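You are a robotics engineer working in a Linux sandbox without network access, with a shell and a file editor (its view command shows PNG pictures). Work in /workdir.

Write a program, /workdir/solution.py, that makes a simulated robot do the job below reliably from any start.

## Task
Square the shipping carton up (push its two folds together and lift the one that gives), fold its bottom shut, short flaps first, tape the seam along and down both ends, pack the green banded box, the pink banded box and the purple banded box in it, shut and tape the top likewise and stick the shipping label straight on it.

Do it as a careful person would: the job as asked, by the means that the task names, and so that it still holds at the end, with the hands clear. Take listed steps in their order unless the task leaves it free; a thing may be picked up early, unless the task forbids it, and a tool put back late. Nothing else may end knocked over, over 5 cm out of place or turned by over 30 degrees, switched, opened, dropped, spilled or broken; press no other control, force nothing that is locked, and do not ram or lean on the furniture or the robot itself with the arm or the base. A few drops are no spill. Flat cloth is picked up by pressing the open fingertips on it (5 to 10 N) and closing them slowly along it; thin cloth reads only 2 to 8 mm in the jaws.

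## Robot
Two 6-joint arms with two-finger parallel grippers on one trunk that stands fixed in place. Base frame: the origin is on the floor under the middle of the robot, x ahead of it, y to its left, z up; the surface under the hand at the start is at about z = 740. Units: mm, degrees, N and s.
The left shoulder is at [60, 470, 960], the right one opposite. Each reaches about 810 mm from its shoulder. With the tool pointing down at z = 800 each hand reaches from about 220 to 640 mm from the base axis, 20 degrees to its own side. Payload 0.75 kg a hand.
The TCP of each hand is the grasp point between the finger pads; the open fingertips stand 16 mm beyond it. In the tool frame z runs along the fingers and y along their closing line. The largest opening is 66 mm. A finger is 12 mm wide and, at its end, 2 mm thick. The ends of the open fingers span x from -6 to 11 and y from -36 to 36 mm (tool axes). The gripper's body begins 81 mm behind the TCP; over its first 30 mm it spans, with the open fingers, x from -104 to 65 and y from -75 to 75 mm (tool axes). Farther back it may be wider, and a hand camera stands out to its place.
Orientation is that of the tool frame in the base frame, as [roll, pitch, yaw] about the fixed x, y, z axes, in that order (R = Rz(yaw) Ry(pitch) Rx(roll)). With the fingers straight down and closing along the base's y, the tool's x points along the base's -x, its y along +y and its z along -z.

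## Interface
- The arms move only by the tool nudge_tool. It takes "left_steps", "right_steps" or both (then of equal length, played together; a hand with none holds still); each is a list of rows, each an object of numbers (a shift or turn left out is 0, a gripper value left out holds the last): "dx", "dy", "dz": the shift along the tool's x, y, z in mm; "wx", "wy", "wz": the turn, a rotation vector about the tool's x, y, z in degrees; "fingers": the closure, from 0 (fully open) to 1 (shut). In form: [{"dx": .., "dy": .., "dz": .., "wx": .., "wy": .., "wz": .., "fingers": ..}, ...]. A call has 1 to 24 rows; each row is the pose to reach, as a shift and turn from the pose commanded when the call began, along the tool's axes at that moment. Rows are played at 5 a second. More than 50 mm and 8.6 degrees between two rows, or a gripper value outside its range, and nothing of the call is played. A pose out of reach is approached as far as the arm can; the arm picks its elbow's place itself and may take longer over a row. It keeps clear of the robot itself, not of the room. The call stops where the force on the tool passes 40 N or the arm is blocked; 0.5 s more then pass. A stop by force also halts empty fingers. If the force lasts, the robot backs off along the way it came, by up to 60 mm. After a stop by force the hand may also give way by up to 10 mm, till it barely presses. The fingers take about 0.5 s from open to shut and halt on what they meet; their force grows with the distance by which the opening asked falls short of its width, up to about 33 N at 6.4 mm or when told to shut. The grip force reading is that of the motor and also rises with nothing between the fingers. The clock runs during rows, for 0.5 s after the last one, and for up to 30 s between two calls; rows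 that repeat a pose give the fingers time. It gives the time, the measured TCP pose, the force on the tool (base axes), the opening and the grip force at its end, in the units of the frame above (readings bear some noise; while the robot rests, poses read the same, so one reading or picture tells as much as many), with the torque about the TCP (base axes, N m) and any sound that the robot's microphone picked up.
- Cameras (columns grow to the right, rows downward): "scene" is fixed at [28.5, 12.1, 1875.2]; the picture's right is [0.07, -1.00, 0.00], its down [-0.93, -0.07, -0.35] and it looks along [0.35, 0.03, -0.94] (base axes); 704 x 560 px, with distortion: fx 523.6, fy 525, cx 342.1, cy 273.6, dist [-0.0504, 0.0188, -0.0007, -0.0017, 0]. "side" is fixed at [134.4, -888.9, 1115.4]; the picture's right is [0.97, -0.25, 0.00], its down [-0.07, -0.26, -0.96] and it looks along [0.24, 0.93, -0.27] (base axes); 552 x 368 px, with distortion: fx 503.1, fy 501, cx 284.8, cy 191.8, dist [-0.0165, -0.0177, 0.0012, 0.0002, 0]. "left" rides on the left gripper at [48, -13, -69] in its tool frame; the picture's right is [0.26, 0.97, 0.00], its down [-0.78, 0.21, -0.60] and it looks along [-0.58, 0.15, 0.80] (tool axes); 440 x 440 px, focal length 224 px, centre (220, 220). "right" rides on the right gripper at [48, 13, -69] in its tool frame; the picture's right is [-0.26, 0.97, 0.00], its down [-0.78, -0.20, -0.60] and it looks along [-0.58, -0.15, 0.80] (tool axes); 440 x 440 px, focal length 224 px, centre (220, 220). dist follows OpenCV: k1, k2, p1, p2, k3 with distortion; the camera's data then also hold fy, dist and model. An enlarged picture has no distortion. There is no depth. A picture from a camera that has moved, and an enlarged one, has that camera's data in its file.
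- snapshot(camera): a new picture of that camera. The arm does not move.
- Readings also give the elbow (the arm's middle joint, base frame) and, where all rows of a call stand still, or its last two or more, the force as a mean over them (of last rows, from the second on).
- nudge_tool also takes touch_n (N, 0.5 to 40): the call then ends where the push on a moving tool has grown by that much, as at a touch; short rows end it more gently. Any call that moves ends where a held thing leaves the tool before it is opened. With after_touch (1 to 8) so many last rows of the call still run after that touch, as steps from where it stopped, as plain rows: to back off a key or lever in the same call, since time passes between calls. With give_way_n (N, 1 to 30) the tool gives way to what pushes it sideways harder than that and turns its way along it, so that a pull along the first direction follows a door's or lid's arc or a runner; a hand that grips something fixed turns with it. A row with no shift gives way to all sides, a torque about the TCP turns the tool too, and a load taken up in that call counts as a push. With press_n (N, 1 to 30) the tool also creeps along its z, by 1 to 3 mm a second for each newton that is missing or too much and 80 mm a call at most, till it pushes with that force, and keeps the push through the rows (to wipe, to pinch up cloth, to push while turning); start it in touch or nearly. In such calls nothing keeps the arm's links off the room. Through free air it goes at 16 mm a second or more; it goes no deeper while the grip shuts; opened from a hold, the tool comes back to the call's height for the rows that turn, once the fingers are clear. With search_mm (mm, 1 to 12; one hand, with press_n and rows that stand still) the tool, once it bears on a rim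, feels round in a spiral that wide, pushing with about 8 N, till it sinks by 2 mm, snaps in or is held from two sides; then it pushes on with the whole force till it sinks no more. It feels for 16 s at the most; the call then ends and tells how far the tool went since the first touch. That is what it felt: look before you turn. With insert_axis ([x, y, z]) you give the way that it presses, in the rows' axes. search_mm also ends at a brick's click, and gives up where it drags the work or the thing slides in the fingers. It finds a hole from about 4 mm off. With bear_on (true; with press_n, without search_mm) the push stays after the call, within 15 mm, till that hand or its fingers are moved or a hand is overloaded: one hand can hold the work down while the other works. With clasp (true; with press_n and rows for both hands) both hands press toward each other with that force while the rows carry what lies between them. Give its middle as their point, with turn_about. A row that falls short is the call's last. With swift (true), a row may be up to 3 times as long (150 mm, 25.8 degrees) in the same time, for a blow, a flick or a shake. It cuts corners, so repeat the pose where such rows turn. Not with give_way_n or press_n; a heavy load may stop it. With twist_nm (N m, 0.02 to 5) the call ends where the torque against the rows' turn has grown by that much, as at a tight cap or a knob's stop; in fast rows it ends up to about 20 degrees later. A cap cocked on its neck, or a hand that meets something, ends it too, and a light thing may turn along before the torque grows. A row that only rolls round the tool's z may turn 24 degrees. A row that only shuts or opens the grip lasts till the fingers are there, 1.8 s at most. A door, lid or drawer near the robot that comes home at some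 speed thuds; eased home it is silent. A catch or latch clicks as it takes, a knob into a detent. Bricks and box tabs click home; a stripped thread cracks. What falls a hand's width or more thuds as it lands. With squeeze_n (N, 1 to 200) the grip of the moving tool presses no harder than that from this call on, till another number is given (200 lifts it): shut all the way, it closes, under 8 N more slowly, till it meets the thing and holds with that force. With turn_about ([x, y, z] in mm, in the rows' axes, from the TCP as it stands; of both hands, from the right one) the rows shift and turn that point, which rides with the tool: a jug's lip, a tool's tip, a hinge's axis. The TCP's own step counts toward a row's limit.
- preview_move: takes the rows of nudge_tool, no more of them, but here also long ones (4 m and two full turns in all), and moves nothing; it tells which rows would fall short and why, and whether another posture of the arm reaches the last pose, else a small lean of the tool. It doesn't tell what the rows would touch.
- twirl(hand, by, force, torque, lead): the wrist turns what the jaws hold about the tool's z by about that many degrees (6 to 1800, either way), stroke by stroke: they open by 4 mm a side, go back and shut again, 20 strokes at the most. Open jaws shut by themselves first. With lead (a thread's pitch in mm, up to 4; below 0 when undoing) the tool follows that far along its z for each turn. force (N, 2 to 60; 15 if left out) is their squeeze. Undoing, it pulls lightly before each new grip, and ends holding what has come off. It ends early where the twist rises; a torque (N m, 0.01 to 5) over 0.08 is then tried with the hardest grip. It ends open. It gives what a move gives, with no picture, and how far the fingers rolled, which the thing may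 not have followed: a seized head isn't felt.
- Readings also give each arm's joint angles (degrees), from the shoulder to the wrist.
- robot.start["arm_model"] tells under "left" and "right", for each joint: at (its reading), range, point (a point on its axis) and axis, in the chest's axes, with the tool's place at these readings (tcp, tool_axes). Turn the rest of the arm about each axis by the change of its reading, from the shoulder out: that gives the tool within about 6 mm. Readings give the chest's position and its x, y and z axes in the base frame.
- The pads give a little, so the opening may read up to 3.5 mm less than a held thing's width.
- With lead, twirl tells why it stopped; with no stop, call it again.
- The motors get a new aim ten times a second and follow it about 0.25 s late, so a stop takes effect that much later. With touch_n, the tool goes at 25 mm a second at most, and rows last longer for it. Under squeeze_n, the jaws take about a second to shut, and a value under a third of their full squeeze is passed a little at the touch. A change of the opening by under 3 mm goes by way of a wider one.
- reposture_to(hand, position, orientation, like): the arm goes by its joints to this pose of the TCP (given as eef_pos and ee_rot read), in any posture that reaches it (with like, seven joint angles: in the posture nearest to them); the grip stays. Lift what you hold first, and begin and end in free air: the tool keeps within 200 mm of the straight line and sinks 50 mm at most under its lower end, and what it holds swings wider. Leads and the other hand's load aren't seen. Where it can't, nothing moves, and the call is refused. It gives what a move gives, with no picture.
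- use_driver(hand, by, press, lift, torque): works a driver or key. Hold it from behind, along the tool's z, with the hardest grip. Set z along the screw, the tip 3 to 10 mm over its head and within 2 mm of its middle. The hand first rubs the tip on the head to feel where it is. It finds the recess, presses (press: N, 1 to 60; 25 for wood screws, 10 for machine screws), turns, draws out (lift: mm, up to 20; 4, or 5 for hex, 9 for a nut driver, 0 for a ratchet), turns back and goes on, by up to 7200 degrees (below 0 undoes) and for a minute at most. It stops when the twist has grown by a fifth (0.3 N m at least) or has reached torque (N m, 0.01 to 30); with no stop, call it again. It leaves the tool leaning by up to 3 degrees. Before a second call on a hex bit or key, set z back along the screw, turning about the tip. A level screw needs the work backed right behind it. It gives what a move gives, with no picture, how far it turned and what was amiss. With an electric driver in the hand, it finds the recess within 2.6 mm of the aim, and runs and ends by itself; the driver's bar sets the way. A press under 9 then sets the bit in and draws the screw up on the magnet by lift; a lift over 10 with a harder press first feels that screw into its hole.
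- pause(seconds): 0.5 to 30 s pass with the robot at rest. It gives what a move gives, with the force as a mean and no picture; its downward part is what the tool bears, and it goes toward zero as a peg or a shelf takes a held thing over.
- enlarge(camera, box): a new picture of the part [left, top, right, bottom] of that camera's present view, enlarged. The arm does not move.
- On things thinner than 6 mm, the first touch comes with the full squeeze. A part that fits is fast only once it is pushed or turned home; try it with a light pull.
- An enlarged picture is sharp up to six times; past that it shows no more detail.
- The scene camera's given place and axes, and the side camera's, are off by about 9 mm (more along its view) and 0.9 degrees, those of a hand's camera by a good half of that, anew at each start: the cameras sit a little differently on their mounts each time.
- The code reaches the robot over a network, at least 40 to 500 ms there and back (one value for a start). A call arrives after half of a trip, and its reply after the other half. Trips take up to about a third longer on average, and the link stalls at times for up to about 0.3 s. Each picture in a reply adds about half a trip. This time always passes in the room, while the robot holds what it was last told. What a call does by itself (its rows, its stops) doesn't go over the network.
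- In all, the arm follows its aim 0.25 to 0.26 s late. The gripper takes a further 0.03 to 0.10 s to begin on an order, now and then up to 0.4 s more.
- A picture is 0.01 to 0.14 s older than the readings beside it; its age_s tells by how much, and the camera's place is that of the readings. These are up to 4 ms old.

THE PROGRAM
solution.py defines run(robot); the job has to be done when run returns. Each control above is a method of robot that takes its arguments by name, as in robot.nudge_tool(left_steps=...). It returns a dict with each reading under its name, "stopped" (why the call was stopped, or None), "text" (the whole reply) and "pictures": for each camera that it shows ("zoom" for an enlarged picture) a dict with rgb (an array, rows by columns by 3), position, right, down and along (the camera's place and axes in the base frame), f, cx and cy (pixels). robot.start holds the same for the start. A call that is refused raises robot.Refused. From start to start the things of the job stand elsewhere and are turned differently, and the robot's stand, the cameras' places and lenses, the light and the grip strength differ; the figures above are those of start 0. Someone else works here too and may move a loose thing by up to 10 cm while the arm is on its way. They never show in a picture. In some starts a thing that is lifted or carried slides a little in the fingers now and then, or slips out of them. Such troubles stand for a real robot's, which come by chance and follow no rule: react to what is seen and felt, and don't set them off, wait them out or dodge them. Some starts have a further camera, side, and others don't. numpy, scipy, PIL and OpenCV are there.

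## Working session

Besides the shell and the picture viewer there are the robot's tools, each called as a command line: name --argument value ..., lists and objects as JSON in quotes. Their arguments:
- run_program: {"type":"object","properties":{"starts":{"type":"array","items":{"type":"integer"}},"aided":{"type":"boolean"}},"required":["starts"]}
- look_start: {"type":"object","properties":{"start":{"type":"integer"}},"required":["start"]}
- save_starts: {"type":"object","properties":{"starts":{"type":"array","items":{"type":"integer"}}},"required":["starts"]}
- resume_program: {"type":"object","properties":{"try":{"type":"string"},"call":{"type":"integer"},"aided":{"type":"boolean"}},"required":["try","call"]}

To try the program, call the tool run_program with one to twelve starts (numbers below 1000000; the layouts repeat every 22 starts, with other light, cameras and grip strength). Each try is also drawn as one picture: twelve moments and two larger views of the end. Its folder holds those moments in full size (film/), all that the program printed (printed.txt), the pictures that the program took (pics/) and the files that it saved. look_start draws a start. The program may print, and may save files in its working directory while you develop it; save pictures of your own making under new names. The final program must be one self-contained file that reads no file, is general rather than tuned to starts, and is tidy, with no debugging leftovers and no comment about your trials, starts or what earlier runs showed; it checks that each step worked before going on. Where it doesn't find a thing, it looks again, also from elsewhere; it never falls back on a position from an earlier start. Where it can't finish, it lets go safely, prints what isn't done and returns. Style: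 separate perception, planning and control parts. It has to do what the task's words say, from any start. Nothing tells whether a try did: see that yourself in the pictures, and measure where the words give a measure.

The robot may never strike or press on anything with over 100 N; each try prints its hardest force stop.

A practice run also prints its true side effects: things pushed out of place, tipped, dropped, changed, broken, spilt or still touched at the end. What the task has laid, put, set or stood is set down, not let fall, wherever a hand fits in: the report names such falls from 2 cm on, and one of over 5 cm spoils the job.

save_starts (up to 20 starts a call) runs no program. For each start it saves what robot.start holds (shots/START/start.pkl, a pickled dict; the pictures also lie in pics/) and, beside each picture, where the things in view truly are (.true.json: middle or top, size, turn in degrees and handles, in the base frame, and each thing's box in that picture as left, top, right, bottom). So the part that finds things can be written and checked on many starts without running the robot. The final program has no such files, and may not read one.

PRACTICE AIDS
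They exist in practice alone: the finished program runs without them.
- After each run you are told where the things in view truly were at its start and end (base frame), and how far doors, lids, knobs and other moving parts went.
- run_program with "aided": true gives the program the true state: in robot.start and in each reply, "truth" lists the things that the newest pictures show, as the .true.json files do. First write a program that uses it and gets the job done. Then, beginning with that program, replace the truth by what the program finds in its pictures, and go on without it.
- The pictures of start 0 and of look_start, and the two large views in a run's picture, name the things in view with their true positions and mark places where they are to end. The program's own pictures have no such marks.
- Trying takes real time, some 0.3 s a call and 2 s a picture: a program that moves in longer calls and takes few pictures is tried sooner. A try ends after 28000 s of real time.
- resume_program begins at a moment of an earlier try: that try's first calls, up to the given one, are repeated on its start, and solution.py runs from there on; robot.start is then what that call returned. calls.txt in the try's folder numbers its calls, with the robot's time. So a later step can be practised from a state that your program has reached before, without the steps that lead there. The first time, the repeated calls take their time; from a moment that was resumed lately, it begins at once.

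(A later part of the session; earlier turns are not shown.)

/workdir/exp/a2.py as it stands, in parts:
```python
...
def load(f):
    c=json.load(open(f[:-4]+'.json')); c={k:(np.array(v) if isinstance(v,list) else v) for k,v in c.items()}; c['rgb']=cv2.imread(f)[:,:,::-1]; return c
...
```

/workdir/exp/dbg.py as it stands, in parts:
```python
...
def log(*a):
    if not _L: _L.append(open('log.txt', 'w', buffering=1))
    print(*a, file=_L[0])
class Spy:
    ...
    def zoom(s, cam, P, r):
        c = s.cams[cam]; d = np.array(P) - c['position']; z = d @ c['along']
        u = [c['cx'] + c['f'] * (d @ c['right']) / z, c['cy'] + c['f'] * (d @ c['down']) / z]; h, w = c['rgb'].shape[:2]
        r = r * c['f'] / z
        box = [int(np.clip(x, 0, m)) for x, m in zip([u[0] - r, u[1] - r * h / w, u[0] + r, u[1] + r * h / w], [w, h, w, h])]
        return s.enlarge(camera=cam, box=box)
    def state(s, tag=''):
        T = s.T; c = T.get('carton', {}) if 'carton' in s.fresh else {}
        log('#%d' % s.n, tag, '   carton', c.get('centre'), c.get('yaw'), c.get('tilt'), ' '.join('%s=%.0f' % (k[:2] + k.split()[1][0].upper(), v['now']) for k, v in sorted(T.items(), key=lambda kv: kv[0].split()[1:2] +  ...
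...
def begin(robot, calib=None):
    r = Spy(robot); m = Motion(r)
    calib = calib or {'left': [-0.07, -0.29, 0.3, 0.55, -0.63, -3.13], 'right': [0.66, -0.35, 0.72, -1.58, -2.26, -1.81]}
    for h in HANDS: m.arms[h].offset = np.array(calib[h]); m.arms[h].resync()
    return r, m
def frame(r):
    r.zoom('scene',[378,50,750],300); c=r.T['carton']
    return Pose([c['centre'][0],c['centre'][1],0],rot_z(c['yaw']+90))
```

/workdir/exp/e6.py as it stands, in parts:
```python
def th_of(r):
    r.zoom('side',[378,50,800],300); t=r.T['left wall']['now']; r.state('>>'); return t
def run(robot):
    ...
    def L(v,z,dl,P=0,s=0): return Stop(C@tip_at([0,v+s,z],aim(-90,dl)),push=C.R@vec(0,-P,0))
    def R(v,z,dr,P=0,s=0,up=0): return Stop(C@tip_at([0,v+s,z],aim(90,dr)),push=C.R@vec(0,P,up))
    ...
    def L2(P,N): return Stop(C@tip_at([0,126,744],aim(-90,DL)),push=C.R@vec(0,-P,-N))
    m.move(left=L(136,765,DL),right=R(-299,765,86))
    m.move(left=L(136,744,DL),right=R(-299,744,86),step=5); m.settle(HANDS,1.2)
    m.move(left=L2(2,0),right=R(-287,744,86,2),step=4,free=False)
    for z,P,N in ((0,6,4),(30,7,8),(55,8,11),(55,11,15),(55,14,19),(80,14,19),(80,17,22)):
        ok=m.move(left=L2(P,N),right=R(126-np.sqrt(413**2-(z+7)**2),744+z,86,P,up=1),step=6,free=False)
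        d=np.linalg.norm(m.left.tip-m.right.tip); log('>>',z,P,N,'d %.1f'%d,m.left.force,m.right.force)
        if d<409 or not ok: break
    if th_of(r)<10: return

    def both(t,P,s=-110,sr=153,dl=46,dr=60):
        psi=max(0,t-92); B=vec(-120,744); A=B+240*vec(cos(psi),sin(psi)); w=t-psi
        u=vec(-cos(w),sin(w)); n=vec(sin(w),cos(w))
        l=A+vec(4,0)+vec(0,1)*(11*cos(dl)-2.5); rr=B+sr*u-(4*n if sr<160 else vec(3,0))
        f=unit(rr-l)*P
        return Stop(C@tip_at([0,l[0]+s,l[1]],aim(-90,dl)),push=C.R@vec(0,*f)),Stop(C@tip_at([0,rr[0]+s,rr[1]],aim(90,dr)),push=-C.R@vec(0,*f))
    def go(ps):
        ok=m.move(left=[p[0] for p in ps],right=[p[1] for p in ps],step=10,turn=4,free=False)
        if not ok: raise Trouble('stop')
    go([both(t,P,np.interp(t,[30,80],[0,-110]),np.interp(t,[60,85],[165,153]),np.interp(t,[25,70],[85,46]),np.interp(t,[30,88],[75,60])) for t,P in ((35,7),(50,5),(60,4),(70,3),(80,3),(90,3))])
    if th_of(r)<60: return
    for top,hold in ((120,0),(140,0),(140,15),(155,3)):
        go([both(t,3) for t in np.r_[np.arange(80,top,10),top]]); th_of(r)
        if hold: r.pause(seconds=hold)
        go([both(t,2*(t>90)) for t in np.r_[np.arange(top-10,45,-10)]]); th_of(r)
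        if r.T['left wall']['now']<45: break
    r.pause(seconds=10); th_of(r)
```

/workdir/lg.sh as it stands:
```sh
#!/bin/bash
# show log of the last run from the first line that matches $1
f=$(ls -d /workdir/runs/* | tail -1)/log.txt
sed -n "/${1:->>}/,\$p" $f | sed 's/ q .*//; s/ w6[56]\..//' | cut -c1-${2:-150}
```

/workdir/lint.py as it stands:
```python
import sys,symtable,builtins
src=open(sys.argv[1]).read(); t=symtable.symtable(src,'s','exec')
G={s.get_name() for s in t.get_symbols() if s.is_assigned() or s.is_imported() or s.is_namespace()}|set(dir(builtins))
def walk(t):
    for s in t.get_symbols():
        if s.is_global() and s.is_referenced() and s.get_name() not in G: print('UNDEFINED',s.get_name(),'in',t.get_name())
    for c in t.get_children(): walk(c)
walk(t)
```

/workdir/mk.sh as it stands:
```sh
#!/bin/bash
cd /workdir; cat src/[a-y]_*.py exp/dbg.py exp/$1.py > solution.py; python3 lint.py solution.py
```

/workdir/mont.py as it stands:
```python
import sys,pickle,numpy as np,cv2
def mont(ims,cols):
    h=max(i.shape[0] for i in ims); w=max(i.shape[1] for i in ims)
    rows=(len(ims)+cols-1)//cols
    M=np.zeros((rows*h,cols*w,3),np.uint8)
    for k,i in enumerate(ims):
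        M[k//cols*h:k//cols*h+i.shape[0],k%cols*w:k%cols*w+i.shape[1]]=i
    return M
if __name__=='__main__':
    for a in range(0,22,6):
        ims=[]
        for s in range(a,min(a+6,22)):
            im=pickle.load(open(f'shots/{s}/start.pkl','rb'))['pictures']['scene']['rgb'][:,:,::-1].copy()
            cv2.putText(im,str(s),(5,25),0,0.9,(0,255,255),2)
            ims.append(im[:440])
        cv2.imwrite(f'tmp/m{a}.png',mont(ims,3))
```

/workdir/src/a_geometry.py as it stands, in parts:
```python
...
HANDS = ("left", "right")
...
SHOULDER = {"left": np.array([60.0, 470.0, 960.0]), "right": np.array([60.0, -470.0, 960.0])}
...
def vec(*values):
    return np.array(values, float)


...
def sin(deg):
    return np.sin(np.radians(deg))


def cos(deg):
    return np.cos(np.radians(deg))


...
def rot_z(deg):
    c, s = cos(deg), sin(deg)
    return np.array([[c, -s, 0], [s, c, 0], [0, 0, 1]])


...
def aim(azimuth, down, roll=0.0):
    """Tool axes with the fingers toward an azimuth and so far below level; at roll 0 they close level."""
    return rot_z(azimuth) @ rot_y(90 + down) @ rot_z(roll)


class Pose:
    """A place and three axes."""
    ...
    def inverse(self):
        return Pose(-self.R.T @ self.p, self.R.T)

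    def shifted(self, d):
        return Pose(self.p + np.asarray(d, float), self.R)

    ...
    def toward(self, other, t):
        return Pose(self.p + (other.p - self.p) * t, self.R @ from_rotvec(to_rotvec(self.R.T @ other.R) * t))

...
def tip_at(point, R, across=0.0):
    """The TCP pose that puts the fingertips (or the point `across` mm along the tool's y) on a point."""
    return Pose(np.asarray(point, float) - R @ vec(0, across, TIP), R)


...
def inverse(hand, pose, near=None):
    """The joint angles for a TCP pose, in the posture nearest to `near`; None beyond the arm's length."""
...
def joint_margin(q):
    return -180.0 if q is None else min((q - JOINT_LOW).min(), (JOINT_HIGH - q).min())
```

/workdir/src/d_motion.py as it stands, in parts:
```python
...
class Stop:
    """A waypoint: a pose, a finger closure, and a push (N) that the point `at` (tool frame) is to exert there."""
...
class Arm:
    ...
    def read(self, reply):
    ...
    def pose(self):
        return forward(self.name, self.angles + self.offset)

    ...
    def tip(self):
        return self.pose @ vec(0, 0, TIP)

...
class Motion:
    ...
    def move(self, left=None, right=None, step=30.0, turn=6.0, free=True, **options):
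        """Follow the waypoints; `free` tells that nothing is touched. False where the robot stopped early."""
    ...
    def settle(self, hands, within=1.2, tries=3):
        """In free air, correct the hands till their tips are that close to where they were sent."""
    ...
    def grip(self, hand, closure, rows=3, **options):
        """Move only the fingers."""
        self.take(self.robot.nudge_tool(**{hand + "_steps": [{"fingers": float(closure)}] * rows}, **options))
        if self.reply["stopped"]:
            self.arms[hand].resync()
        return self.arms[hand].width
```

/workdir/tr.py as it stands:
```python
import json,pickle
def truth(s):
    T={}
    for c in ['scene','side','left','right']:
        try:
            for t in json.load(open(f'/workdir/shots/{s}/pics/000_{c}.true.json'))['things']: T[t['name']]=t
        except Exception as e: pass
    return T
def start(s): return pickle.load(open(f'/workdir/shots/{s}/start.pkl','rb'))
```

run_program --starts '[14]' --aided true

```text
start 14: the program ran to its end; ended at 25 s after 18 calls; force stops 1, the hardest at 40 N; side effects: none; picture: runs/019_start14/film.png
truly, at the start (base frame, mm): shipping carton middle [378.0, 113.0, 742.0], turned -90.0 degrees; green banded box middle [517.0, 448.0, 800.0], turned 81.0 degrees; shipping carton inside top [319.0, 113.0, 826.0], turned -90.0 degrees; pink banded box middle [418.0, 461.0, 800.0], turned 83.0 degrees; purple banded box middle [319.0, 473.0, 800.0], turned 85.0 degrees; shipping label middle [413.0, -417.0, 821.0], turned -90.0 degrees; shipping carton back bottom flap middle [271.0, -52.0, 751.0], turned to 0.0 degrees (shut 90.0, open 0.0); shipping carton back wall middle [378.0, -52.0, 751.0], turned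 to 178.0 degrees (shut 90.0, open 0.0); shipping carton right bottom flap middle [275.0, -90.0, 745.0], turned to -0.0 degrees (shut 90.0, open 0.0); shipping carton front bottom flap middle [271.0, 113.0, 742.0], turned to 0.0 degrees (shut 90.0, open 0.0); goods board middle [418.0, 461.0, 743.0], turned 83.0 degrees; shipping carton left bottom flap middle [275.0, 151.0, 749.0], turned to 0.0 degrees (shut 90.0, open 0.0); shipping carton right wall middle [378.0, -90.0, 745.0], turned to 2.0 degrees (shut 90.0, open 0.0); shipping carton left wall middle [378.0, 150.0, 749.0], turned to 2.0 degrees (shut 90.0, open 0.0); shipping carton back top flap middle [485.0, -52.0, 751.0], turned to 0.0 degrees (shut 90.0, open 0.0); shipping carton front top flap middle [485.0, 113.0, 742.0], turned to 0.0 degrees (shut 90.0, open 0.0)
truly, at the end (base frame, mm): shipping carton middle [384.0, 140.0, 742.0], turned -91.0 degrees; green banded box middle [517.0, 448.0, 800.0], turned 81.0 degrees; shipping carton inside top [326.0, 141.0, 826.0], turned -91.0 degrees; pink banded box middle [418.0, 461.0, 800.0], turned 83.0 degrees; purple banded box middle [319.0, 473.0, 800.0], turned 85.0 degrees; shipping label middle [413.0, -417.0, 821.0], turned -90.0 degrees; shipping carton left wall middle [385.0, 178.0, 749.0], turned to 2.0 degrees (shut 90.0, open 0.0); shipping carton right wall middle [382.0, -62.0, 745.0], turned to 2.0 degrees (shut 90.0, open 0.0); shipping carton left bottom flap middle [282.0, 179.0, 748.0], turned to 0.1 degrees (shut 90.0, open 0.0); shipping carton left top flap middle [487.0, 177.0, 748.0], turned to 0.1 degrees (shut 90.0, open 0.0); shipping carton back wall middle [382.0, -24.0, 751.0], turned to 178.0 degrees (shut 90.0, open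 0.0); red tape gun middle [411.0, -275.0, 775.0], turned 5.0 degrees; shipping carton right bottom flap middle [279.0, -61.0, 745.0], turned to 0.1 degrees (shut 90.0, open 0.0); shipping carton right top flap middle [485.0, -63.0, 745.0], turned to 0.1 degrees (shut 90.0, open 0.0); shipping carton front bottom flap middle [278.0, 142.0, 742.0], turned to -0.0 degrees (shut 90.0, open 0.0); shipping carton front top flap middle [491.0, 139.0, 742.0], turned to -0.0 degrees (shut 90.0, open 0.0)
truly, parts that move: shipping carton back bottom flap turns from 90 (shut) to 0 (open) degrees: 0 at the start, 0 to 0.2 on the way, 0.2 at the end; shipping carton back wall turns from 90 (shut) to 0 (open) degrees: 178 at the start, 178 to 178 on the way, 178 at the end; shipping carton right bottom flap turns from 90 (shut) to 0 (open) degrees: -0 at the start, -0.3 to 0.1 on the way, 0.1 at the end; shipping carton front bottom flap turns from 90 (shut) to 0 (open) degrees: 0 at the start, 0 to 0 on the way, -0 at the end; shipping carton left bottom flap turns from 90 (shut) to 0 (open) degrees: 0 at the start, 0 to 0.1 on the way, 0.1 at the end; shipping carton right wall turns from 90 (shut) to 0 (open) degrees: 2 at the start, 2 to 2 on the way, 2 at the end; shipping carton left wall turns from 90 (shut) to 0 (open) degrees: 2 at the start, 2 to 2.1 on the way, 2 at the end; shipping carton back top flap turns from 90 (shut) to 0 (open) degrees: 0 at the start, 0 to 0 on the way, 0 at the end
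```

```bash
cd /workdir && ./lg.sh '>>' | sed 's/ baB.*baW/ /;s/ frB.*baW/ /'
```

```text
>> 0 6 4 d 415.9 [-5.9 11.2 11.2] [ -9.9 -17.4   8.1]
  #14 t21 l tip 383 264 744 err 1.3 2.5 -0.4 r0.4 F -10 15 18
  #14 t21 r tip 376 -147 774 err 1.6 -0.8 -2.5 r0.6 F -1 -9 -7
>> 30 7 8 d 415.6 [-9.7 15.4 17.8] [-0.9 -9.4 -7.2]
  #15 t22 l tip 383 264 744 err 1.8 2.8 -0.3 r0.5 F -6 16 19
  #15 t22 r tip 376 -144 799 err 3.0 -0.9 -2.9 r0.7 F 0 -10 -7
>> 55 8 11 d 415.3 [-6.3 15.8 19.4] [ 0.3 -9.9 -7.3]
  #16 t24 l tip 383 264 744 err 2.1 3.0 -0.4 r0.6 F -6 20 24
  #16 t24 r tip 376 -144 799 err 3.3 -0.4 -0.6 r0.7 F -3 -18 -5
>> 55 11 15 d 415.4 [-6.3 19.6 24.1] [ -2.8 -18.4  -4.9]
  #17 t25 l tip 383 264 744 err 2.3 2.4 -0.1 r0.6 F 3 -2 0
  #17 t25 r tip 376 -144 799 err 4.2 -0.4 0.0 r0.9 F 1 0 -1
     !! ['stopped in row 3 (left hand): the force on the tool passed its limit at 40 N (the readings are from after the stop); the commanded pose is n
>> 55 14 19 d 414.7 [ 3.4 -2.3  0.1] [ 1.   0.4 -0.6]
#18 >>    carton [384.0, 140.0, 742.0] -91.0 0 =178 leW=2 riW=2
```

```bash
cd /workdir
python3 - <<'E'
s=open('/workdir/exp/e6.py').read()
a=s.index("    DL=100"); b=s.index("    if th_of(r)<10")
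s=s[:a]+'''    want=748.7
    for k in range(4):
        m.move(left=L(136,765,90),right=R(-299,765,75))
        zr=want
        for j in range(3):
            m.move(left=L(134,743.5,90),right=R(-296,zr,75),step=5,free=j==0)
            m.move(left=L(126,743.5,90,3),right=R(-287,zr,75,3),step=4,free=False)
            e=m.right.tip[2]-want
            if abs(e)<0.6: break
            zr-=e
        for z,P,dr in ((0,7,75),(20,9,72),(45,11,66),(70,12,64),(70,15,64),(90,18,64)):
            ok=m.move(left=L(126,743.5,90,P),right=R(126-np.sqrt(413**2-(z+7)**2),zr+z,dr,P,up=0),step=6,turn=3,free=False)
            d=np.linalg.norm(m.left.tip-m.right.tip); log('>>',want,z,P,'d %.1f'%d,m.left.force,m.right.force)
            if d<410 or not ok: break
        if th_of(r)>8: break
        want+=-1.2 if d<400 else 1.2
        m.move(right=R(-287,zr+10*(d<400),75,1),left=L(126,743.5,90,1),step=6,free=False)
        m.move(left=L(136,765,90),right=R(-299,765,75),step=6); C=frame(r)
'''+s[b:].replace("if th_of(r)<10","if r.T['left wall']['now']<8").replace("[30,88],[75,60]","[30,88],[64,60]")
open('/workdir/exp/e6.py','w').write(s)
E
./mk.sh e6
```

```text
(no output)
```

run_program --starts '[14]' --aided true

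```text
start 14: the program ran to its end; ended at 128 s after 49 calls; force stops 0; side effects: none; picture: runs/020_start14/film.png
truly, at the start (base frame, mm): shipping carton middle [378.0, 113.0, 742.0], turned -90.0 degrees; green banded box middle [517.0, 448.0, 800.0], turned 81.0 degrees; shipping carton inside top [319.0, 113.0, 826.0], turned -90.0 degrees; pink banded box middle [418.0, 461.0, 800.0], turned 83.0 degrees; purple banded box middle [319.0, 473.0, 800.0], turned 85.0 degrees; shipping label middle [413.0, -417.0, 821.0], turned -90.0 degrees; shipping carton back bottom flap middle [271.0, -52.0, 751.0], turned to 0.0 degrees (shut 90.0, open 0.0); shipping carton back wall middle [378.0, -52.0, 751.0], turned to 178.0 degrees (shut 90.0, open 0.0); shipping carton right bottom flap middle [275.0, -90.0, 745.0], turned to -0.0 degrees (shut 90.0, open 0.0); shipping carton front bottom flap middle [271.0, 113.0, 742.0], turned to 0.0 degrees (shut 90.0, open 0.0); goods board middle [418.0, 461.0, 743.0], turned 83.0 degrees; shipping carton left bottom flap middle [275.0, 151.0, 749.0], turned to 0.0 degrees (shut 90.0, open 0.0); shipping carton right wall middle [378.0, -90.0, 745.0], turned to 2.0 degrees (shut 90.0, open 0.0); shipping carton left wall middle [378.0, 150.0, 749.0], turned to 2.0 degrees (shut 90.0, open 0.0); shipping carton back top flap middle [485.0, -52.0, 751.0], turned to 0.0 degrees (shut 90.0, open 0.0); shipping carton front top flap middle [485.0, 113.0, 742.0], turned to 0.0 degrees (shut 90.0, open 0.0)
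truly, at the end (base frame, mm): shipping carton middle [389.0, 25.0, 742.0], turned -91.0 degrees; green banded box middle [517.0, 448.0, 800.0], turned 81.0 degrees; shipping carton inside top [331.0, 26.0, 826.0], turned -91.0 degrees; pink banded box middle [418.0, 461.0, 800.0], turned 83.0 degrees; purple banded box middle [319.0, 473.0, 800.0], turned 85.0 degrees; shipping label middle [413.0, -417.0, 821.0], turned -90.0 degrees; shipping carton left wall middle [392.0, 150.0, 826.0], turned to 91.7 degrees (shut 90.0, open 0.0); shipping carton right wall middle [387.0, -94.0, 826.0], turned to 91.7 degrees (shut 90.0, open 0.0); shipping carton left bottom flap middle [289.0, 152.0, 826.0], turned to 0.0 degrees (shut 90.0, open 0.0); shipping carton left top flap middle [495.0, 147.0, 826.0], turned to 0.0 degrees (shut 90.0, open 0.0); shipping carton right bottom flap middle [284.0, -92.0, 826.0], turned to -0.0 degrees (shut 90.0, open 0.0); red tape gun middle [411.0, -275.0, 775.0], turned 5.0 degrees; shipping carton right top flap middle [490.0, -96.0, 826.0], turned to -0.0 degrees (shut 90.0, open 0.0); shipping carton front bottom flap middle [283.0, 27.0, 743.0], turned to 1.2 degrees (shut 90.0, open 0.0); shipping carton front top flap middle [496.0, 23.0, 742.0], turned to 0.2 degrees (shut 90.0, open 0.0); shipping carton back wall middle [390.0, 30.0, 910.0], turned to 88.3 degrees (shut 90.0, open 0.0)
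truly, parts that move: shipping carton back bottom flap turns from 90 (shut) to 0 (open) degrees: 0 at the start, 0 to 0 on the way, 0 at the end; shipping carton back wall turns from 90 (shut) to 0 (open) degrees: 178 at the start, 45 to 178 on the way, 88.3 at the end; shipping carton right bottom flap turns from 90 (shut) to 0 (open) degrees: -0 at the start, -0 to -0 on the way, -0 at the end; shipping carton front bottom flap turns from 90 (shut) to 0 (open) degrees: 0 at the start, 0 to 1.3 on the way, 1.2 at the end; shipping carton left bottom flap turns from 90 (shut) to 0 (open) degrees: 0 at the start, 0 to 0 on the way, 0 at the end; shipping carton right wall turns from 90 (shut) to 0 (open) degrees: 2 at the start, 2 to 135 on the way, 91.7 at the end; shipping carton left wall turns from 90 (shut) to 0 (open) degrees: 2 at the start, 2 to 135.1 on the way, 91.7 at the end; shipping carton back top flap turns from 90 (shut) to 0 (open) degrees: 0 at the start, 0 to 0 on the way, 0 at the end
```

```bash
cd /workdir && ./lg.sh '#8 ' | sed 's/ baB.*baW/ /;s/ frB.*baW/ /'
```

```text
  #8 t13 l tip 383 272 744 err 3.2 0.2 -0.9 r0.4 F -7 5 4
  #8 t13 r tip 376 -158 749 err 0.9 2.9 0.5 r0.6 F -7 -6 4
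  #9 t14 l tip 383 264 744 err 0.5 0.7 -0.7 r0.2 F -8 9 4
  #9 t14 r tip 376 -149 749 err 0.7 -0.2 0.7 r0.3 F -9 -13 7
  #10 t16 l tip 383 272 744 err -1.3 -2.1 -2.3 r0.3 F 8 -6 -6
  #10 t16 r tip 376 -158 748 err -1.1 1.2 -2.3 r0.5 F 9 7 -7
  #11 t17 l tip 383 264 744 err -0.7 1.3 -0.7 r0.4 F -8 10 4
  #11 t17 r tip 376 -149 748 err 1.2 0.4 1.4 r0.7 F -9 -12 4
  #12 t18 l tip 383 272 744 err -0.4 0.9 -1.9 r0.4 F 7 -6 -7
  #12 t18 r tip 376 -158 747 err -0.6 0.6 -1.5 r0.4 F 9 8 -5
  #13 t19 l tip 383 264 744 err -0.5 0.3 -0.3 r0.3 F -9 10 3
  #13 t19 r tip 376 -149 747 err 0.0 -0.5 0.1 r0.4 F -8 -11 3
  #14 t20 l tip 383 264 744 err 0.7 0.4 -0.1 r0.5 F 0 7 6
  #14 t20 r tip 376 -149 749 err 2.0 -1.0 -0.2 r0.4 F -1 -10 -4
>> 748.7 0 7 d 414.3 [-0.3  7.3  5.7] [ -1.1 -10.2  -4.1]
  #15 t22 l tip 383 264 744 err 1.0 0.6 -0.2 r0.4 F -6 14 7
  #15 t22 r tip 376 -148 769 err -1.7 -1.5 -4.9 r1.0 F 10 -2 -7
>> 748.7 20 9 d 414.7 [-5.7 14.3  7.2] [10.3 -2.  -7. ]
  #16 t23 l tip 383 264 744 err 1.6 1.1 -0.4 r0.2 F -11 21 7
  #16 t23 r tip 376 -146 794 err 1.6 -0.7 -1.0 r0.2 F 11 -6 -5
>> 748.7 45 11 d 414.4 [-10.6  21.1   6.6] [10.8 -6.1 -5.4]
  #17 t25 l tip 383 264 744 err 2.5 0.8 -0.4 r0.3 F -2 17 7
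  #17 t25 r tip 376 -142 819 err 0.8 -1.3 -1.9 r0.7 F -2 -17 -5
>> 748.7 70 12 d 414.5 [-2.1 17.1  7.3] [ -2.5 -16.8  -4.6]
  #18 t26 l tip 383 264 744 err 2.6 -0.0 -0.7 r0.5 F -2 17 6
  #18 t26 r tip 376 -142 819 err 2.5 1.3 3.6 r0.7 F -1 -15 -4
>> 748.7 70 15 d 412.2 [-2.5 16.9  6.4] [ -1.  -15.4  -3.8]
  #19 t27 l tip 383 264 744 err -0.3 -9.0 -0.2 r1.2 F -6 20 1
  #19 t27 r tip 376 -137 839 err -1.8 17.3 12.6 r2.2 F -1 -13 1
>> 748.7 90 18 d 390.4 [-6.1 19.7  1. ] [ -1.4 -13.2   1.2]
#20 >>    carton [383.0, 129.0, 742.0] -91.0 0 =139 leW=41 riW=41
  #21 t32 l tip 381 152 749 err 11.4 14.9 -1.6 r1.5 F -5 12 4
  #21 t32 r tip 377 -96 897 err 6.2 0.8 11.8 r1.8 F -4 -8 11
#22 >>    carton [390.0, 41.0, 745.0] -92.0 2 =92 leW=88 riW=88
  #23 t37 l tip 381 124 862 err 1.5 1.6 -2.5 r0.7 F 0 3 -8
  #23 t37 r tip 377 -91 897 err 3.9 2.1 11.4 r1.2 F -1 -6 10
#24 >>    carton [384.0, 18.0, 802.0] -91.0 30 =58 leW=122 riW=122
  #25 t43 l tip 381 152 749 err 6.2 6.6 -2.1 r1.2 F -9 10 9
  #25 t43 r tip 375 -179 869 err 4.9 -1.9 10.5 r1.1 F 1 -5 14
  #26 t44 l tip 381 152 749 err 6.7 6.9 -2.2 r1.2 F -9 10 10
  #26 t44 r tip 375 -193 859 err 6.9 -9.4 3.0 r0.6 F -2 -11 16
#27 >>    carton [388.0, 35.0, 745.0] -91.0 1 =132 leW=48 riW=48
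  #28 t50 l tip 381 127 854 err 3.3 2.0 -2.0 r0.8 F 0 3 -8
  #28 t50 r tip 377 -91 897 err 7.4 0.6 11.5 r1.8 F -5 -9 11
  #29 t52 l tip 380 73 927 err 8.4 14.3 -13.0 r1.6 F -3 10 -10
  #29 t52 r tip 377 -91 897 err 8.7 -2.8 10.0 r1.3 F -2 -11 12
#30 >>    carton [390.0, 2.0, 829.0] -92.0 47 =45 leW=135 riW=135
  #31 t58 l tip 381 152 749 err 6.6 7.0 -1.8 r1.4 F -4 4 4
  #31 t58 r tip 377 -96 897 err 4.3 -0.3 10.8 r1.9 F 8 6 8
  #32 t61 l tip 381 152 749 err 6.9 6.7 -2.0 r1.4 F -4 7 6
  #32 t61 r tip 375 -193 859 err 5.5 -8.1 4.7 r0.6 F -1 -9 15
#33 >>    carton [389.0, 34.0, 744.0] -92.0 1 =131 leW=49 riW=49
  #34 t67 l tip 381 127 854 err 3.2 1.4 -1.3 r0.5 F 1 3 -8
  #34 t67 r tip 377 -91 897 err 5.9 0.7 10.9 r1.4 F -5 -9 9
  #35 t70 l tip 380 73 927 err 8.9 13.6 -12.3 r1.7 F -3 11 -8
  #35 t70 r tip 377 -91 897 err 9.4 -4.0 9.9 r1.6 F 1 -10 12
#36 >>    carton [392.0, 1.0, 829.0] -93.0 47 =45 leW=135 riW=135
  #38 t91 l tip 381 152 749 err 3.7 3.5 -1.9 r0.6 F -6 4 5
  #38 t91 r tip 377 -96 897 err -0.0 0.2 5.4 r0.3 F 3 3 2
  #39 t94 l tip 381 152 749 err 4.9 3.1 -1.9 r0.7 F -5 3 7
  #39 t94 r tip 375 -193 859 err -1.1 -0.0 -1.1 r0.6 F 2 0 4
#40 >>    carton [389.0, 30.0, 745.0] -92.0 2 =88 leW=90 riW=90
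  #41 t100 l tip 381 127 854 err 3.3 3.4 -1.2 r0.6 F 0 4 -7
  #41 t100 r tip 377 -91 897 err 1.9 -4.1 -2.2 r0.9 F -9 -12 0
  #42 t104 l tip 379 21 963 err 37.0 33.6 -5.5 r3.6 F -8 27 5
  #42 t104 r tip 377 -91 897 err 23.9 -28.6 -6.8 r2.7 F 0 -19 -3
#43 >>    carton [416.0, -8.0, 847.0] -93.0 62 =45 leW=135 riW=135
  #45 t114 l tip 381 143 811 err 3.8 4.6 -0.9 r1.1 F 2 4 4
  #45 t114 r tip 377 -91 897 err 1.2 -2.5 -3.5 r0.7 F -2 -6 1
  #46 t118 l tip 381 152 749 err 4.9 2.0 -1.1 r0.8 F -6 4 5
  #46 t118 r tip 375 -183 867 err -0.5 0.4 -0.6 r0.5 F 10 6 -3
#47 >>    carton [389.0, 25.0, 742.0] -91.0 0 =88 leW=92 riW=92
#49 >>    carton [389.0, 25.0, 742.0] -91.0 0 =88 leW=92 riW=92
```

```bash
cd /workdir
ls runs/00[3-8]*/pics | tr '\n' ' ' | sed 's/[0-9_a-z]*\.json//g' | cut -c1-1500; python3 -c "
from tr import *
print(truth(19)['red tape gun']); print(truth(19)['shipping label'])"
```

```text
runs/003_start8/pics:  000_left.png  000_right.png  000_scene.png  000_side.png  002_zoom.png  003_zoom.png  004_zoom.png  005_zoom.png  006_zoom.png  009_right.png  010_side.png  012_right.png  runs/004_start8/pics:  000_left.png  000_right.png  000_scene.png  000_side.png  004_right.png  005_zoom.png  010_right.png  011_zoom.png  016_right.png  017_zoom.png  023_zoom.png  024_zoom.png  026_zoom.png  029_zoom.png  030_right.png  runs/005_start9/pics:  000_left.png  000_right.png  000_scene.png  000_side.png  004_side.png  005_scene.png  007_zoom.png  009_scene.png  011_scene.png  013_scene.png  014_zoom.png  016_scene.png  018_scene.png  019_zoom.png  021_scene.png  023_scene.png  024_zoom.png  026_scene.png  029_scene.png  030_zoom.png  runs/006_start14/pics:  000_left.png  000_right.png  000_scene.png  000_side.png  002_zoom.png  005_zoom.png  007_zoom.png  009_zoom.png  012_zoom.png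  015_zoom.png  017_zoom.png  019_zoom.png  022_zoom.png  025_zoom.png  027_zoom.png  030_zoom.png  032_zoom.png  runs/007_start14/pics:  000_left.png  000_right.png  000_scene.png  000_side.png  006_side.png  007_scene.png  010_scene.png  012_scene.png  014_scene.png  015_zoom.png  017_scene.png  019_scene.png  020_zoom.png  022_scene.png  024_scene.png  025_zoom.png  027_scene.png  030_scene.png  031_zoom.png  runs/008_start14/pics:  000_left.png  000_right.png  000_scene.png  000_side.png  004_left.png  006_left.png  009_left.png  011_left.png  014_left.png  016_left.png  019_left.png  021_l
{'name': 'red tape gun', 'centre': [411.0, -275.0, 775.0], 'size': [307.0, 125.0, 58.0], 'yaw': 5.0, 'tilt': 0, 'foot_top_z': [746.0, 804.0], 'handles': [[320.0, -300.0, 775.0]], 'box': [0, 105, 135, 259]}
{'name': 'shipping label', 'centre': [413.0, -417.0, 821.0], 'size': [76.0, 114.0, 0.0], 'yaw': -90.0, 'tilt': 0, 'foot_top_z': [820.0, 822.0], 'box': [0, 232, 7, 242]}
```

```bash
cd /workdir && cat mm.py; python3 mm.py 3 420 runs/003_start8/pics/00[2-5]_zoom.png runs/004_start8/pics/{005,011,017}_zoom.png runs/004_start8/pics/0{10,16}_right.png
```

```text
import sys,cv2
from mont import mont
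# usage: mm.py cols scale files...
cols=int(sys.argv[1]); sc=float(sys.argv[2])
ims=[]
for f in sys.argv[3:]:
    im=cv2.imread(f)
    if sc>20: s=sc/im.shape[0]
    else: s=sc
    im=cv2.resize(im,None,fx=s,fy=s,interpolation=cv2.INTER_AREA if s<1 else cv2.INTER_CUBIC)
    cv2.putText(im,f.split('/')[-1][:-4],(3,14),0,0.45,(0,255,255),1)
    ims.append(im)
cv2.imwrite('/workdir/tmp/v.png',mont(ims,cols))
```

View /workdir/tmp/v.png

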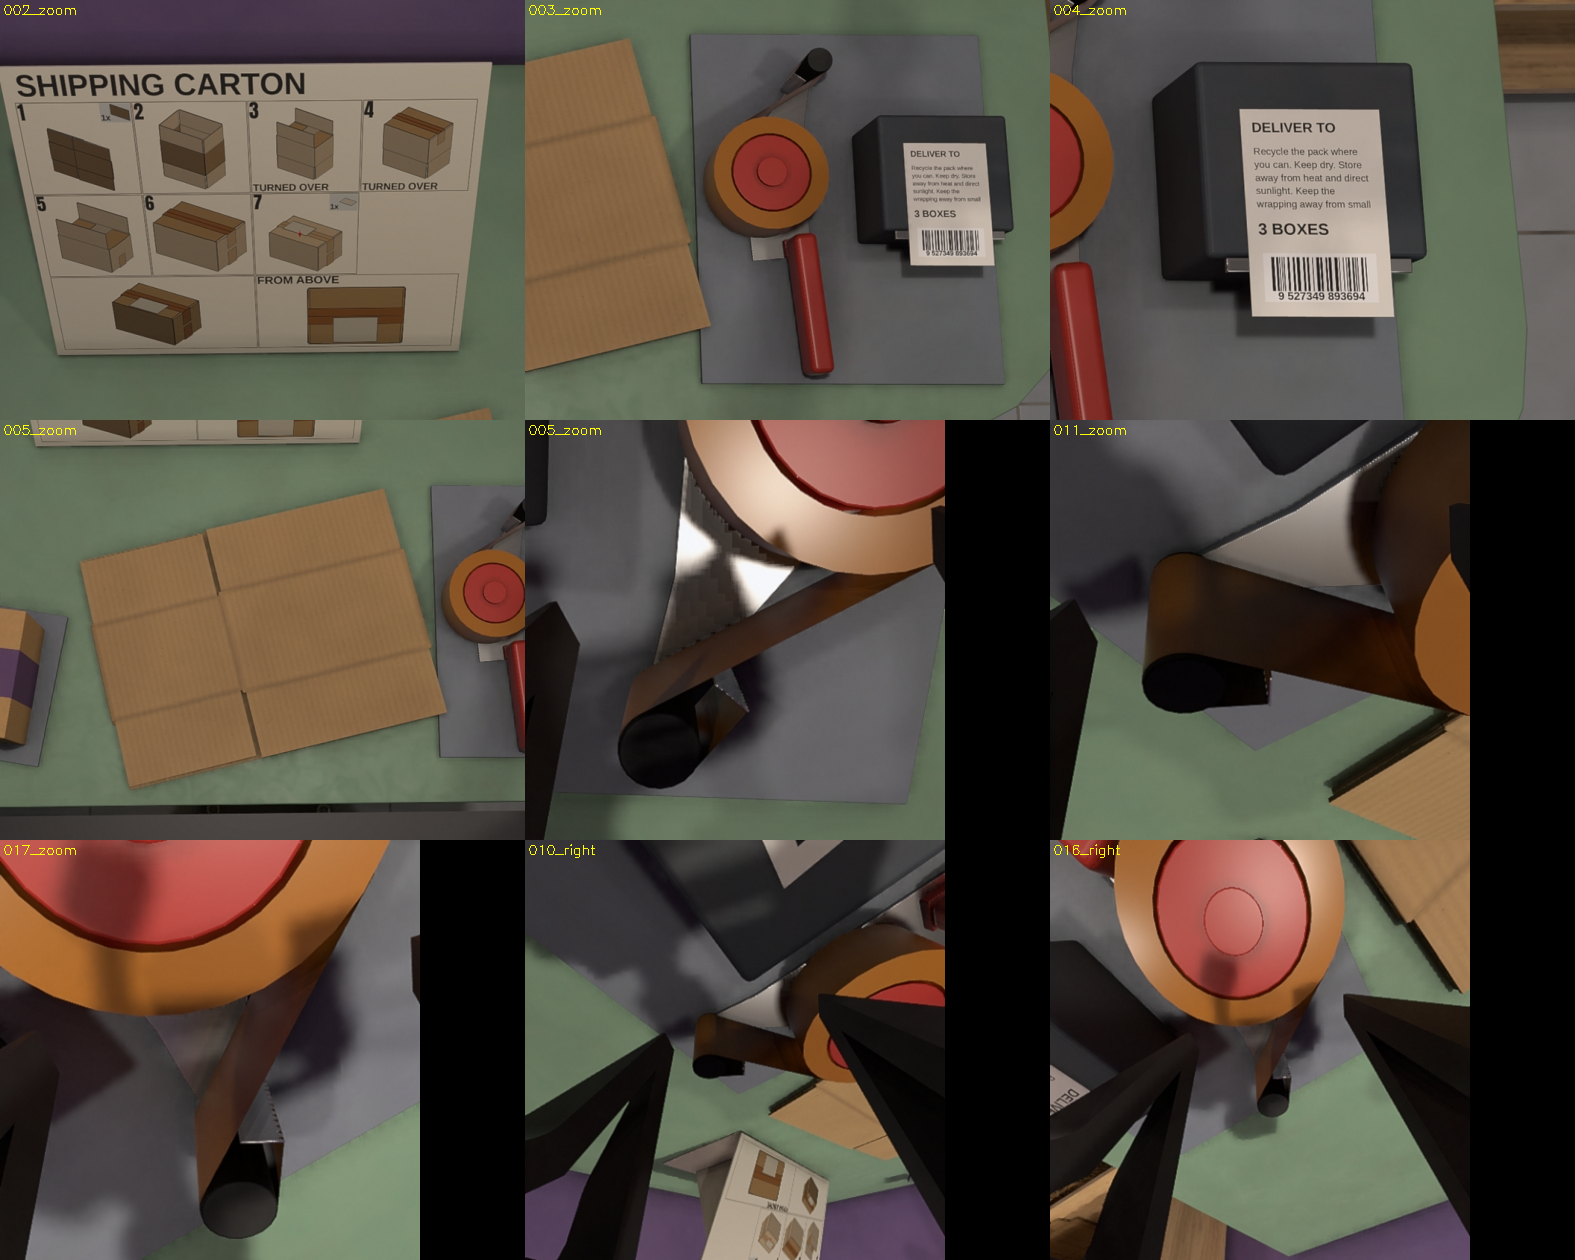

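```bash
cd /workdir
python3 - <<'E'
import json,numpy as np,cv2
from tr import *
np.set_printoptions(precision=1,suppress=True)
c=json.load(open('runs/003_start8/pics/003_zoom.json')); im=cv2.imread('runs/003_start8/pics/003_zoom.png'); print(im.shape, {k:c[k] for k in c if k in('f','cx','cy','position')})
s=im.shape[0]/420
def bp(u,v,z):
    u=(u-525)*s;v=v*s
    d=np.array(c['along'])+(u-c['cx'])/c['f']*np.array(c['right'])+(v-c['cy'])/c['f']*np.array(c['down']);p=np.array(c['position']);return (p+d*(z-p[2])/d[2])[:2]
g=truth(8)['red tape gun'];print(g)
P={'h0':bp(803,234,792),'h1':bp(819.5,374,792),'hub':bp(772,171,804),'roller':bp(818,61,800),'rollL':bp(714,174,799),'rollR':bp(829,174,799),'blade':bp(796,71,800),'hL':bp(799,304,792),'hR':bp(823,302,792)}
a=np.radians(g['yaw']);R=np.array([[np.cos(a),np.sin(a)],[-np.sin(a),np.cos(a)]])
for k,v in P.items(): print(k,R@(v-g['centre'][:2]))
print(R@(np.array(g['handles'][0][:2])-g['centre'][:2]))
cv2.imwrite('tmp/v.png',cv2.resize((255*(im[20:520,200:460]/255.)**.6).astype(np.uint8),None,fx=2,fy=2,interpolation=cv2.INTER_CUBIC))
E
```

```text
(563, 704, 3) {'position': [173.2, 58.5, 1907.0], 'f': 1607.4, 'cx': -102.3, 'cy': 332.9}
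{'name': 'red tape gun', 'centre': [400.0, -267.0, 775.0], 'size': [307.0, 125.0, 58.0], 'yaw': 4.0, 'tilt': 0, 'foot_top_z': [746.0, 804.0], 'handles': [[308.0, -291.0, 775.0]], 'box': [307, 0, 411, 164]}
h0 [-26.7  -9.9]
h1 [-158.8   -7.9]
hub [33.8 15.1]
roller [138.9 -43.9]
rollL [36.5 68.8]
rollR [ 27.6 -39.8]
blade [130.7 -21.5]
hL [-92.5   2.6]
hR [-92.4 -20.1]
[-93.5 -17.5]
```

View /workdir/tmp/v.png

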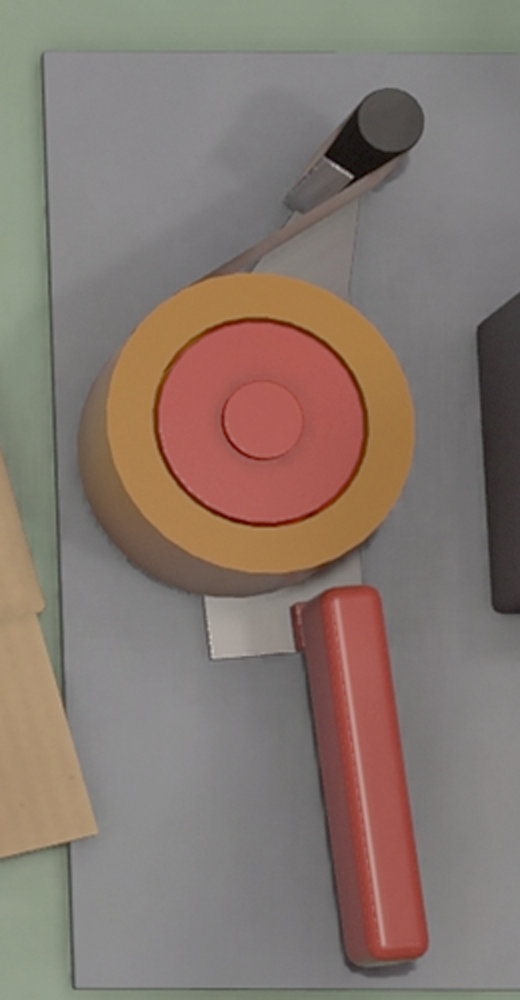

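```bash
cd /workdir
cat > exp/e8.py <<'E'
ROLLER=vec(-194,-34.5,-7)
def gun_pose(p,az,lean):
    t=vec(cos(az),sin(az),0); xg=-(sin(lean)*t+cos(lean)*Z); zg=np.cross(Z,t); yg=np.cross(zg,xg)
    R=np.c_[-xg,yg,-zg]; return Pose(np.array(p,float)-R@ROLLER,R)
def run(robot):
    r,m=begin(robot)
    G=Pose([411,-275,0],rot_z(5)); g=G@Pose([-56,-17.5,768],aim(0,90))
    RL=aim(-90,70)
    m.move(left=Stop(tip_at([380,200,950],RL),1),right=Stop(g.shifted([0,0,200]),0))
    m.move(left=tip_at([380,200,770],RL),right=g.shifted([0,0,60]));m.settle(HANDS)
    m.move(right=g,step=10); m.grip('right',1); log('>> w',m.right.width)
    m.move(right=g.shifted([0,0,40]),step=10)
    def look(tag,P=None):
        P=m.right.pose@ROLLER if P is None else P
        r.zoom('side',P,130); r.snapshot(camera='right'); g=r.T.get('red tape gun',{}); log('>>',tag,'roller',m.right.pose@ROLLER,'gun',m.right.pose.inverse()@vec(*g.get('centre',[0,0,0])),g.get('yaw'),g.get('tilt'),[k for k in r.T if 'tape' in k and 'gun' not in k]); r.state()
    look('lifted')
    m.move(right=g.shifted([0,60,280]))
    m.move(right=gun_pose([480,0,830],180,10),turn=6)
    m.move(left=Stop(tip_at([380,200,749],RL),push=(0,0,-6)),step=8,free=False)
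    look('up')
    m.move(right=gun_pose([480,0,775],180,10),step=10)
    P=lambda x,z,l,f=0: Stop(gun_pose([x,0,z],180,l),push=(0,0,-f),at=ROLLER)
    m.move(right=P(480,763,10,2),step=4,free=False); look('touch')
    m.move(right=P(420,763,10,2),step=6,free=False); look('drag')
    m.move(right=P(340,763,10,2),step=6,free=False); look('drag2')
    m.move(right=P(225,763,0,2),step=6,free=False); look('edge')
    for x,z,l in ((200,790,-20),(190,800,-50),(190,800,-70)):
        m.move(right=P(x,z,l),step=6,turn=3,free=False); look((x,z,l))
    m.move(right=P(260,900,-30),step=10,free=False); look('away',[330,0,760]); r.zoom('scene',[350,0,750],200)
E
cat > kin.py <<'E'
exec(open('/workdir/src/a_geometry.py').read())
np.set_printoptions(precision=0,suppress=True,linewidth=200)
def show(h,poses,near=None,n=6):
    prev=None
    for P in poses:
        worst=999
        for k in (range(1,n+1) if prev else [n]):
            Q=prev.toward(P,k/n) if prev else P
            q=inverse(h,Q,near); worst=min(worst,joint_margin(q)); near=q if q is not None else near
        print(h[0],P.p,q,'margin %.0f'%worst,'reach %.0f'%np.linalg.norm(P.p-200*P.R[:,2]-SHOULDER[h])); prev=P
E
python3 - <<'E'
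exec(open('/workdir/kin.py').read()); exec(open('/workdir/exp/e8.py').read())
G=Pose([411,-275,0],rot_z(5)); g=G@Pose([-56,-17.5,768],aim(0,90))
show('right',[g,g.shifted([0,60,280])]+[gun_pose([x,0,z],180,l) for x,z,l in ((480,830,10),(480,763,10),(225,763,0),(200,790,-20),(190,800,-70),(260,900,-30))])
E
```

```text
r [ 357. -297.  768.] [ 30.  23. 122.  -0.  35.  25.] margin 47 reach 343
r [ 357. -237. 1048.] [38.  3. 88. -0. 88. 33.] margin 38 reach 474
r [ 480.    7. 1027.] [ 33.  38.  77. 106.  60.  50.] margin 32 reach 508
r [480.   7. 960.] [ 33.  45.  79. 110.  63.  41.] margin 25 reach 503
r [260.   7. 957.] [ 54.  24. 123. 139.  64.  21.] margin 29 reach 341
r [299.   7. 961.] [ 49.  26. 117. 133.  63.  46.] margin 37 reach 366
r [384.   7. 834.] [ 41.  53.  97. 126.  71.  94.] margin 17 reach 445
r [ 387.    7. 1051.] [ 40.  24.  99. 114.  57.  80.] margin 23 reach 438
```

```bash
cd /workdir && python3 - <<'E'
s=open('/workdir/exp/e8.py').read()
a=s.index("    m.move(right=P(225")
s=s[:a]+'''    for x,z,l in ((320,764,-20),(300,764,-35),(290,766,-43),(285,775,-52),(260,790,-60)):
        m.move(right=P(x,z,l),step=6,turn=3,free=False); look((x,z,l))
    m.move(right=P(260,900,-30),step=10,free=False); look('away',[330,0,800]); r.zoom('scene',[350,0,750],200)
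'''
open('/workdir/exp/e8.py','w').write(s)
E
./mk.sh e8
```

```text
(no output)
```

run_program --starts '[14]' --aided true

```text
start 14: the program ran to its end; ended at 48 s after 44 calls; force stops 0; side effects: tape gun is still touched; parcel left is still touched; picture: runs/021_start14/film.png
truly, at the start (base frame, mm): shipping carton middle [378.0, 113.0, 742.0], turned -90.0 degrees; green banded box middle [517.0, 448.0, 800.0], turned 81.0 degrees; shipping carton inside top [319.0, 113.0, 826.0], turned -90.0 degrees; pink banded box middle [418.0, 461.0, 800.0], turned 83.0 degrees; purple banded box middle [319.0, 473.0, 800.0], turned 85.0 degrees; shipping label middle [413.0, -417.0, 821.0], turned -90.0 degrees; shipping carton back bottom flap middle [271.0, -52.0, 751.0], turned to 0.0 degrees (shut 90.0, open 0.0); shipping carton back wall middle [378.0, -52.0, 751.0], turned to 178.0 degrees (shut 90.0, open 0.0); shipping carton right bottom flap middle [275.0, -90.0, 745.0], turned to -0.0 degrees (shut 90.0, open 0.0); shipping carton front bottom flap middle [271.0, 113.0, 742.0], turned to 0.0 degrees (shut 90.0, open 0.0); goods board middle [418.0, 461.0, 743.0], turned 83.0 degrees; shipping carton left bottom flap middle [275.0, 151.0, 749.0], turned to 0.0 degrees (shut 90.0, open 0.0); shipping carton right wall middle [378.0, -90.0, 745.0], turned to 2.0 degrees (shut 90.0, open 0.0); shipping carton left wall middle [378.0, 150.0, 749.0], turned to 2.0 degrees (shut 90.0, open 0.0); shipping carton back top flap middle [485.0, -52.0, 751.0], turned to 0.0 degrees (shut 90.0, open 0.0); shipping carton front top flap middle [485.0, 113.0, 742.0], turned to 0.0 degrees (shut 90.0, open 0.0)
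truly, at the end (base frame, mm): shipping carton middle [379.0, 112.0, 742.0], turned -90.0 degrees; green banded box middle [517.0, 448.0, 800.0], turned 81.0 degrees; shipping carton inside top [320.0, 112.0, 826.0], turned -90.0 degrees; pink banded box middle [418.0, 461.0, 800.0], turned 83.0 degrees; purple banded box middle [319.0, 473.0, 800.0], turned 85.0 degrees; shipping label middle [413.0, -417.0, 821.0], turned -90.0 degrees; shipping carton left wall middle [379.0, 150.0, 748.0], turned to 2.0 degrees (shut 90.0, open 0.0); red tape gun middle [370.0, 55.0, 991.0], turned 115.0 degrees; shipping carton left bottom flap middle [276.0, 150.0, 748.0], turned to 0.0 degrees (shut 90.0, open 0.0); shipping carton left top flap middle [482.0, 149.0, 748.0], turned to 0.0 degrees (shut 90.0, open 0.0); shipping carton front bottom flap middle [272.0, 112.0, 742.0], turned to 0.0 degrees (shut 90.0, open 0.0); shipping carton front top flap middle [486.0, 112.0, 742.0], turned to 0.1 degrees (shut 90.0, open 0.0); shipping carton back wall middle [378.0, -53.0, 751.0], turned to 178.0 degrees (shut 90.0, open 0.0); goods board middle [418.0, 461.0, 743.0], turned 83.0 degrees; shipping carton back bottom flap middle [272.0, -52.0, 751.0], turned to 0.0 degrees (shut 90.0, open 0.0); shipping carton back top flap middle [485.0, -53.0, 751.0], turned to 0.0 degrees (shut 90.0, open 0.0)
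truly, parts that move: shipping carton back bottom flap turns from 90 (shut) to 0 (open) degrees: 0 at the start, 0 to 0 on the way, 0 at the end; shipping carton back wall turns from 90 (shut) to 0 (open) degrees: 178 at the start, 178 to 178 on the way, 178 at the end; shipping carton right bottom flap turns from 90 (shut) to 0 (open) degrees: -0 at the start, -0 to -0 on the way, -0 at the end; shipping carton front bottom flap turns from 90 (shut) to 0 (open) degrees: 0 at the start, 0 to 0 on the way, 0 at the end; shipping carton left bottom flap turns from 90 (shut) to 0 (open) degrees: 0 at the start, 0 to 0 on the way, 0 at the end; shipping carton right wall turns from 90 (shut) to 0 (open) degrees: 2 at the start, 2 to 2 on the way, 2 at the end; shipping carton left wall turns from 90 (shut) to 0 (open) degrees: 2 at the start, 2 to 2 on the way, 2 at the end; shipping carton back top flap turns from 90 (shut) to 0 (open) degrees: 0 at the start, 0 to 0 on the way, 0 at the end
```

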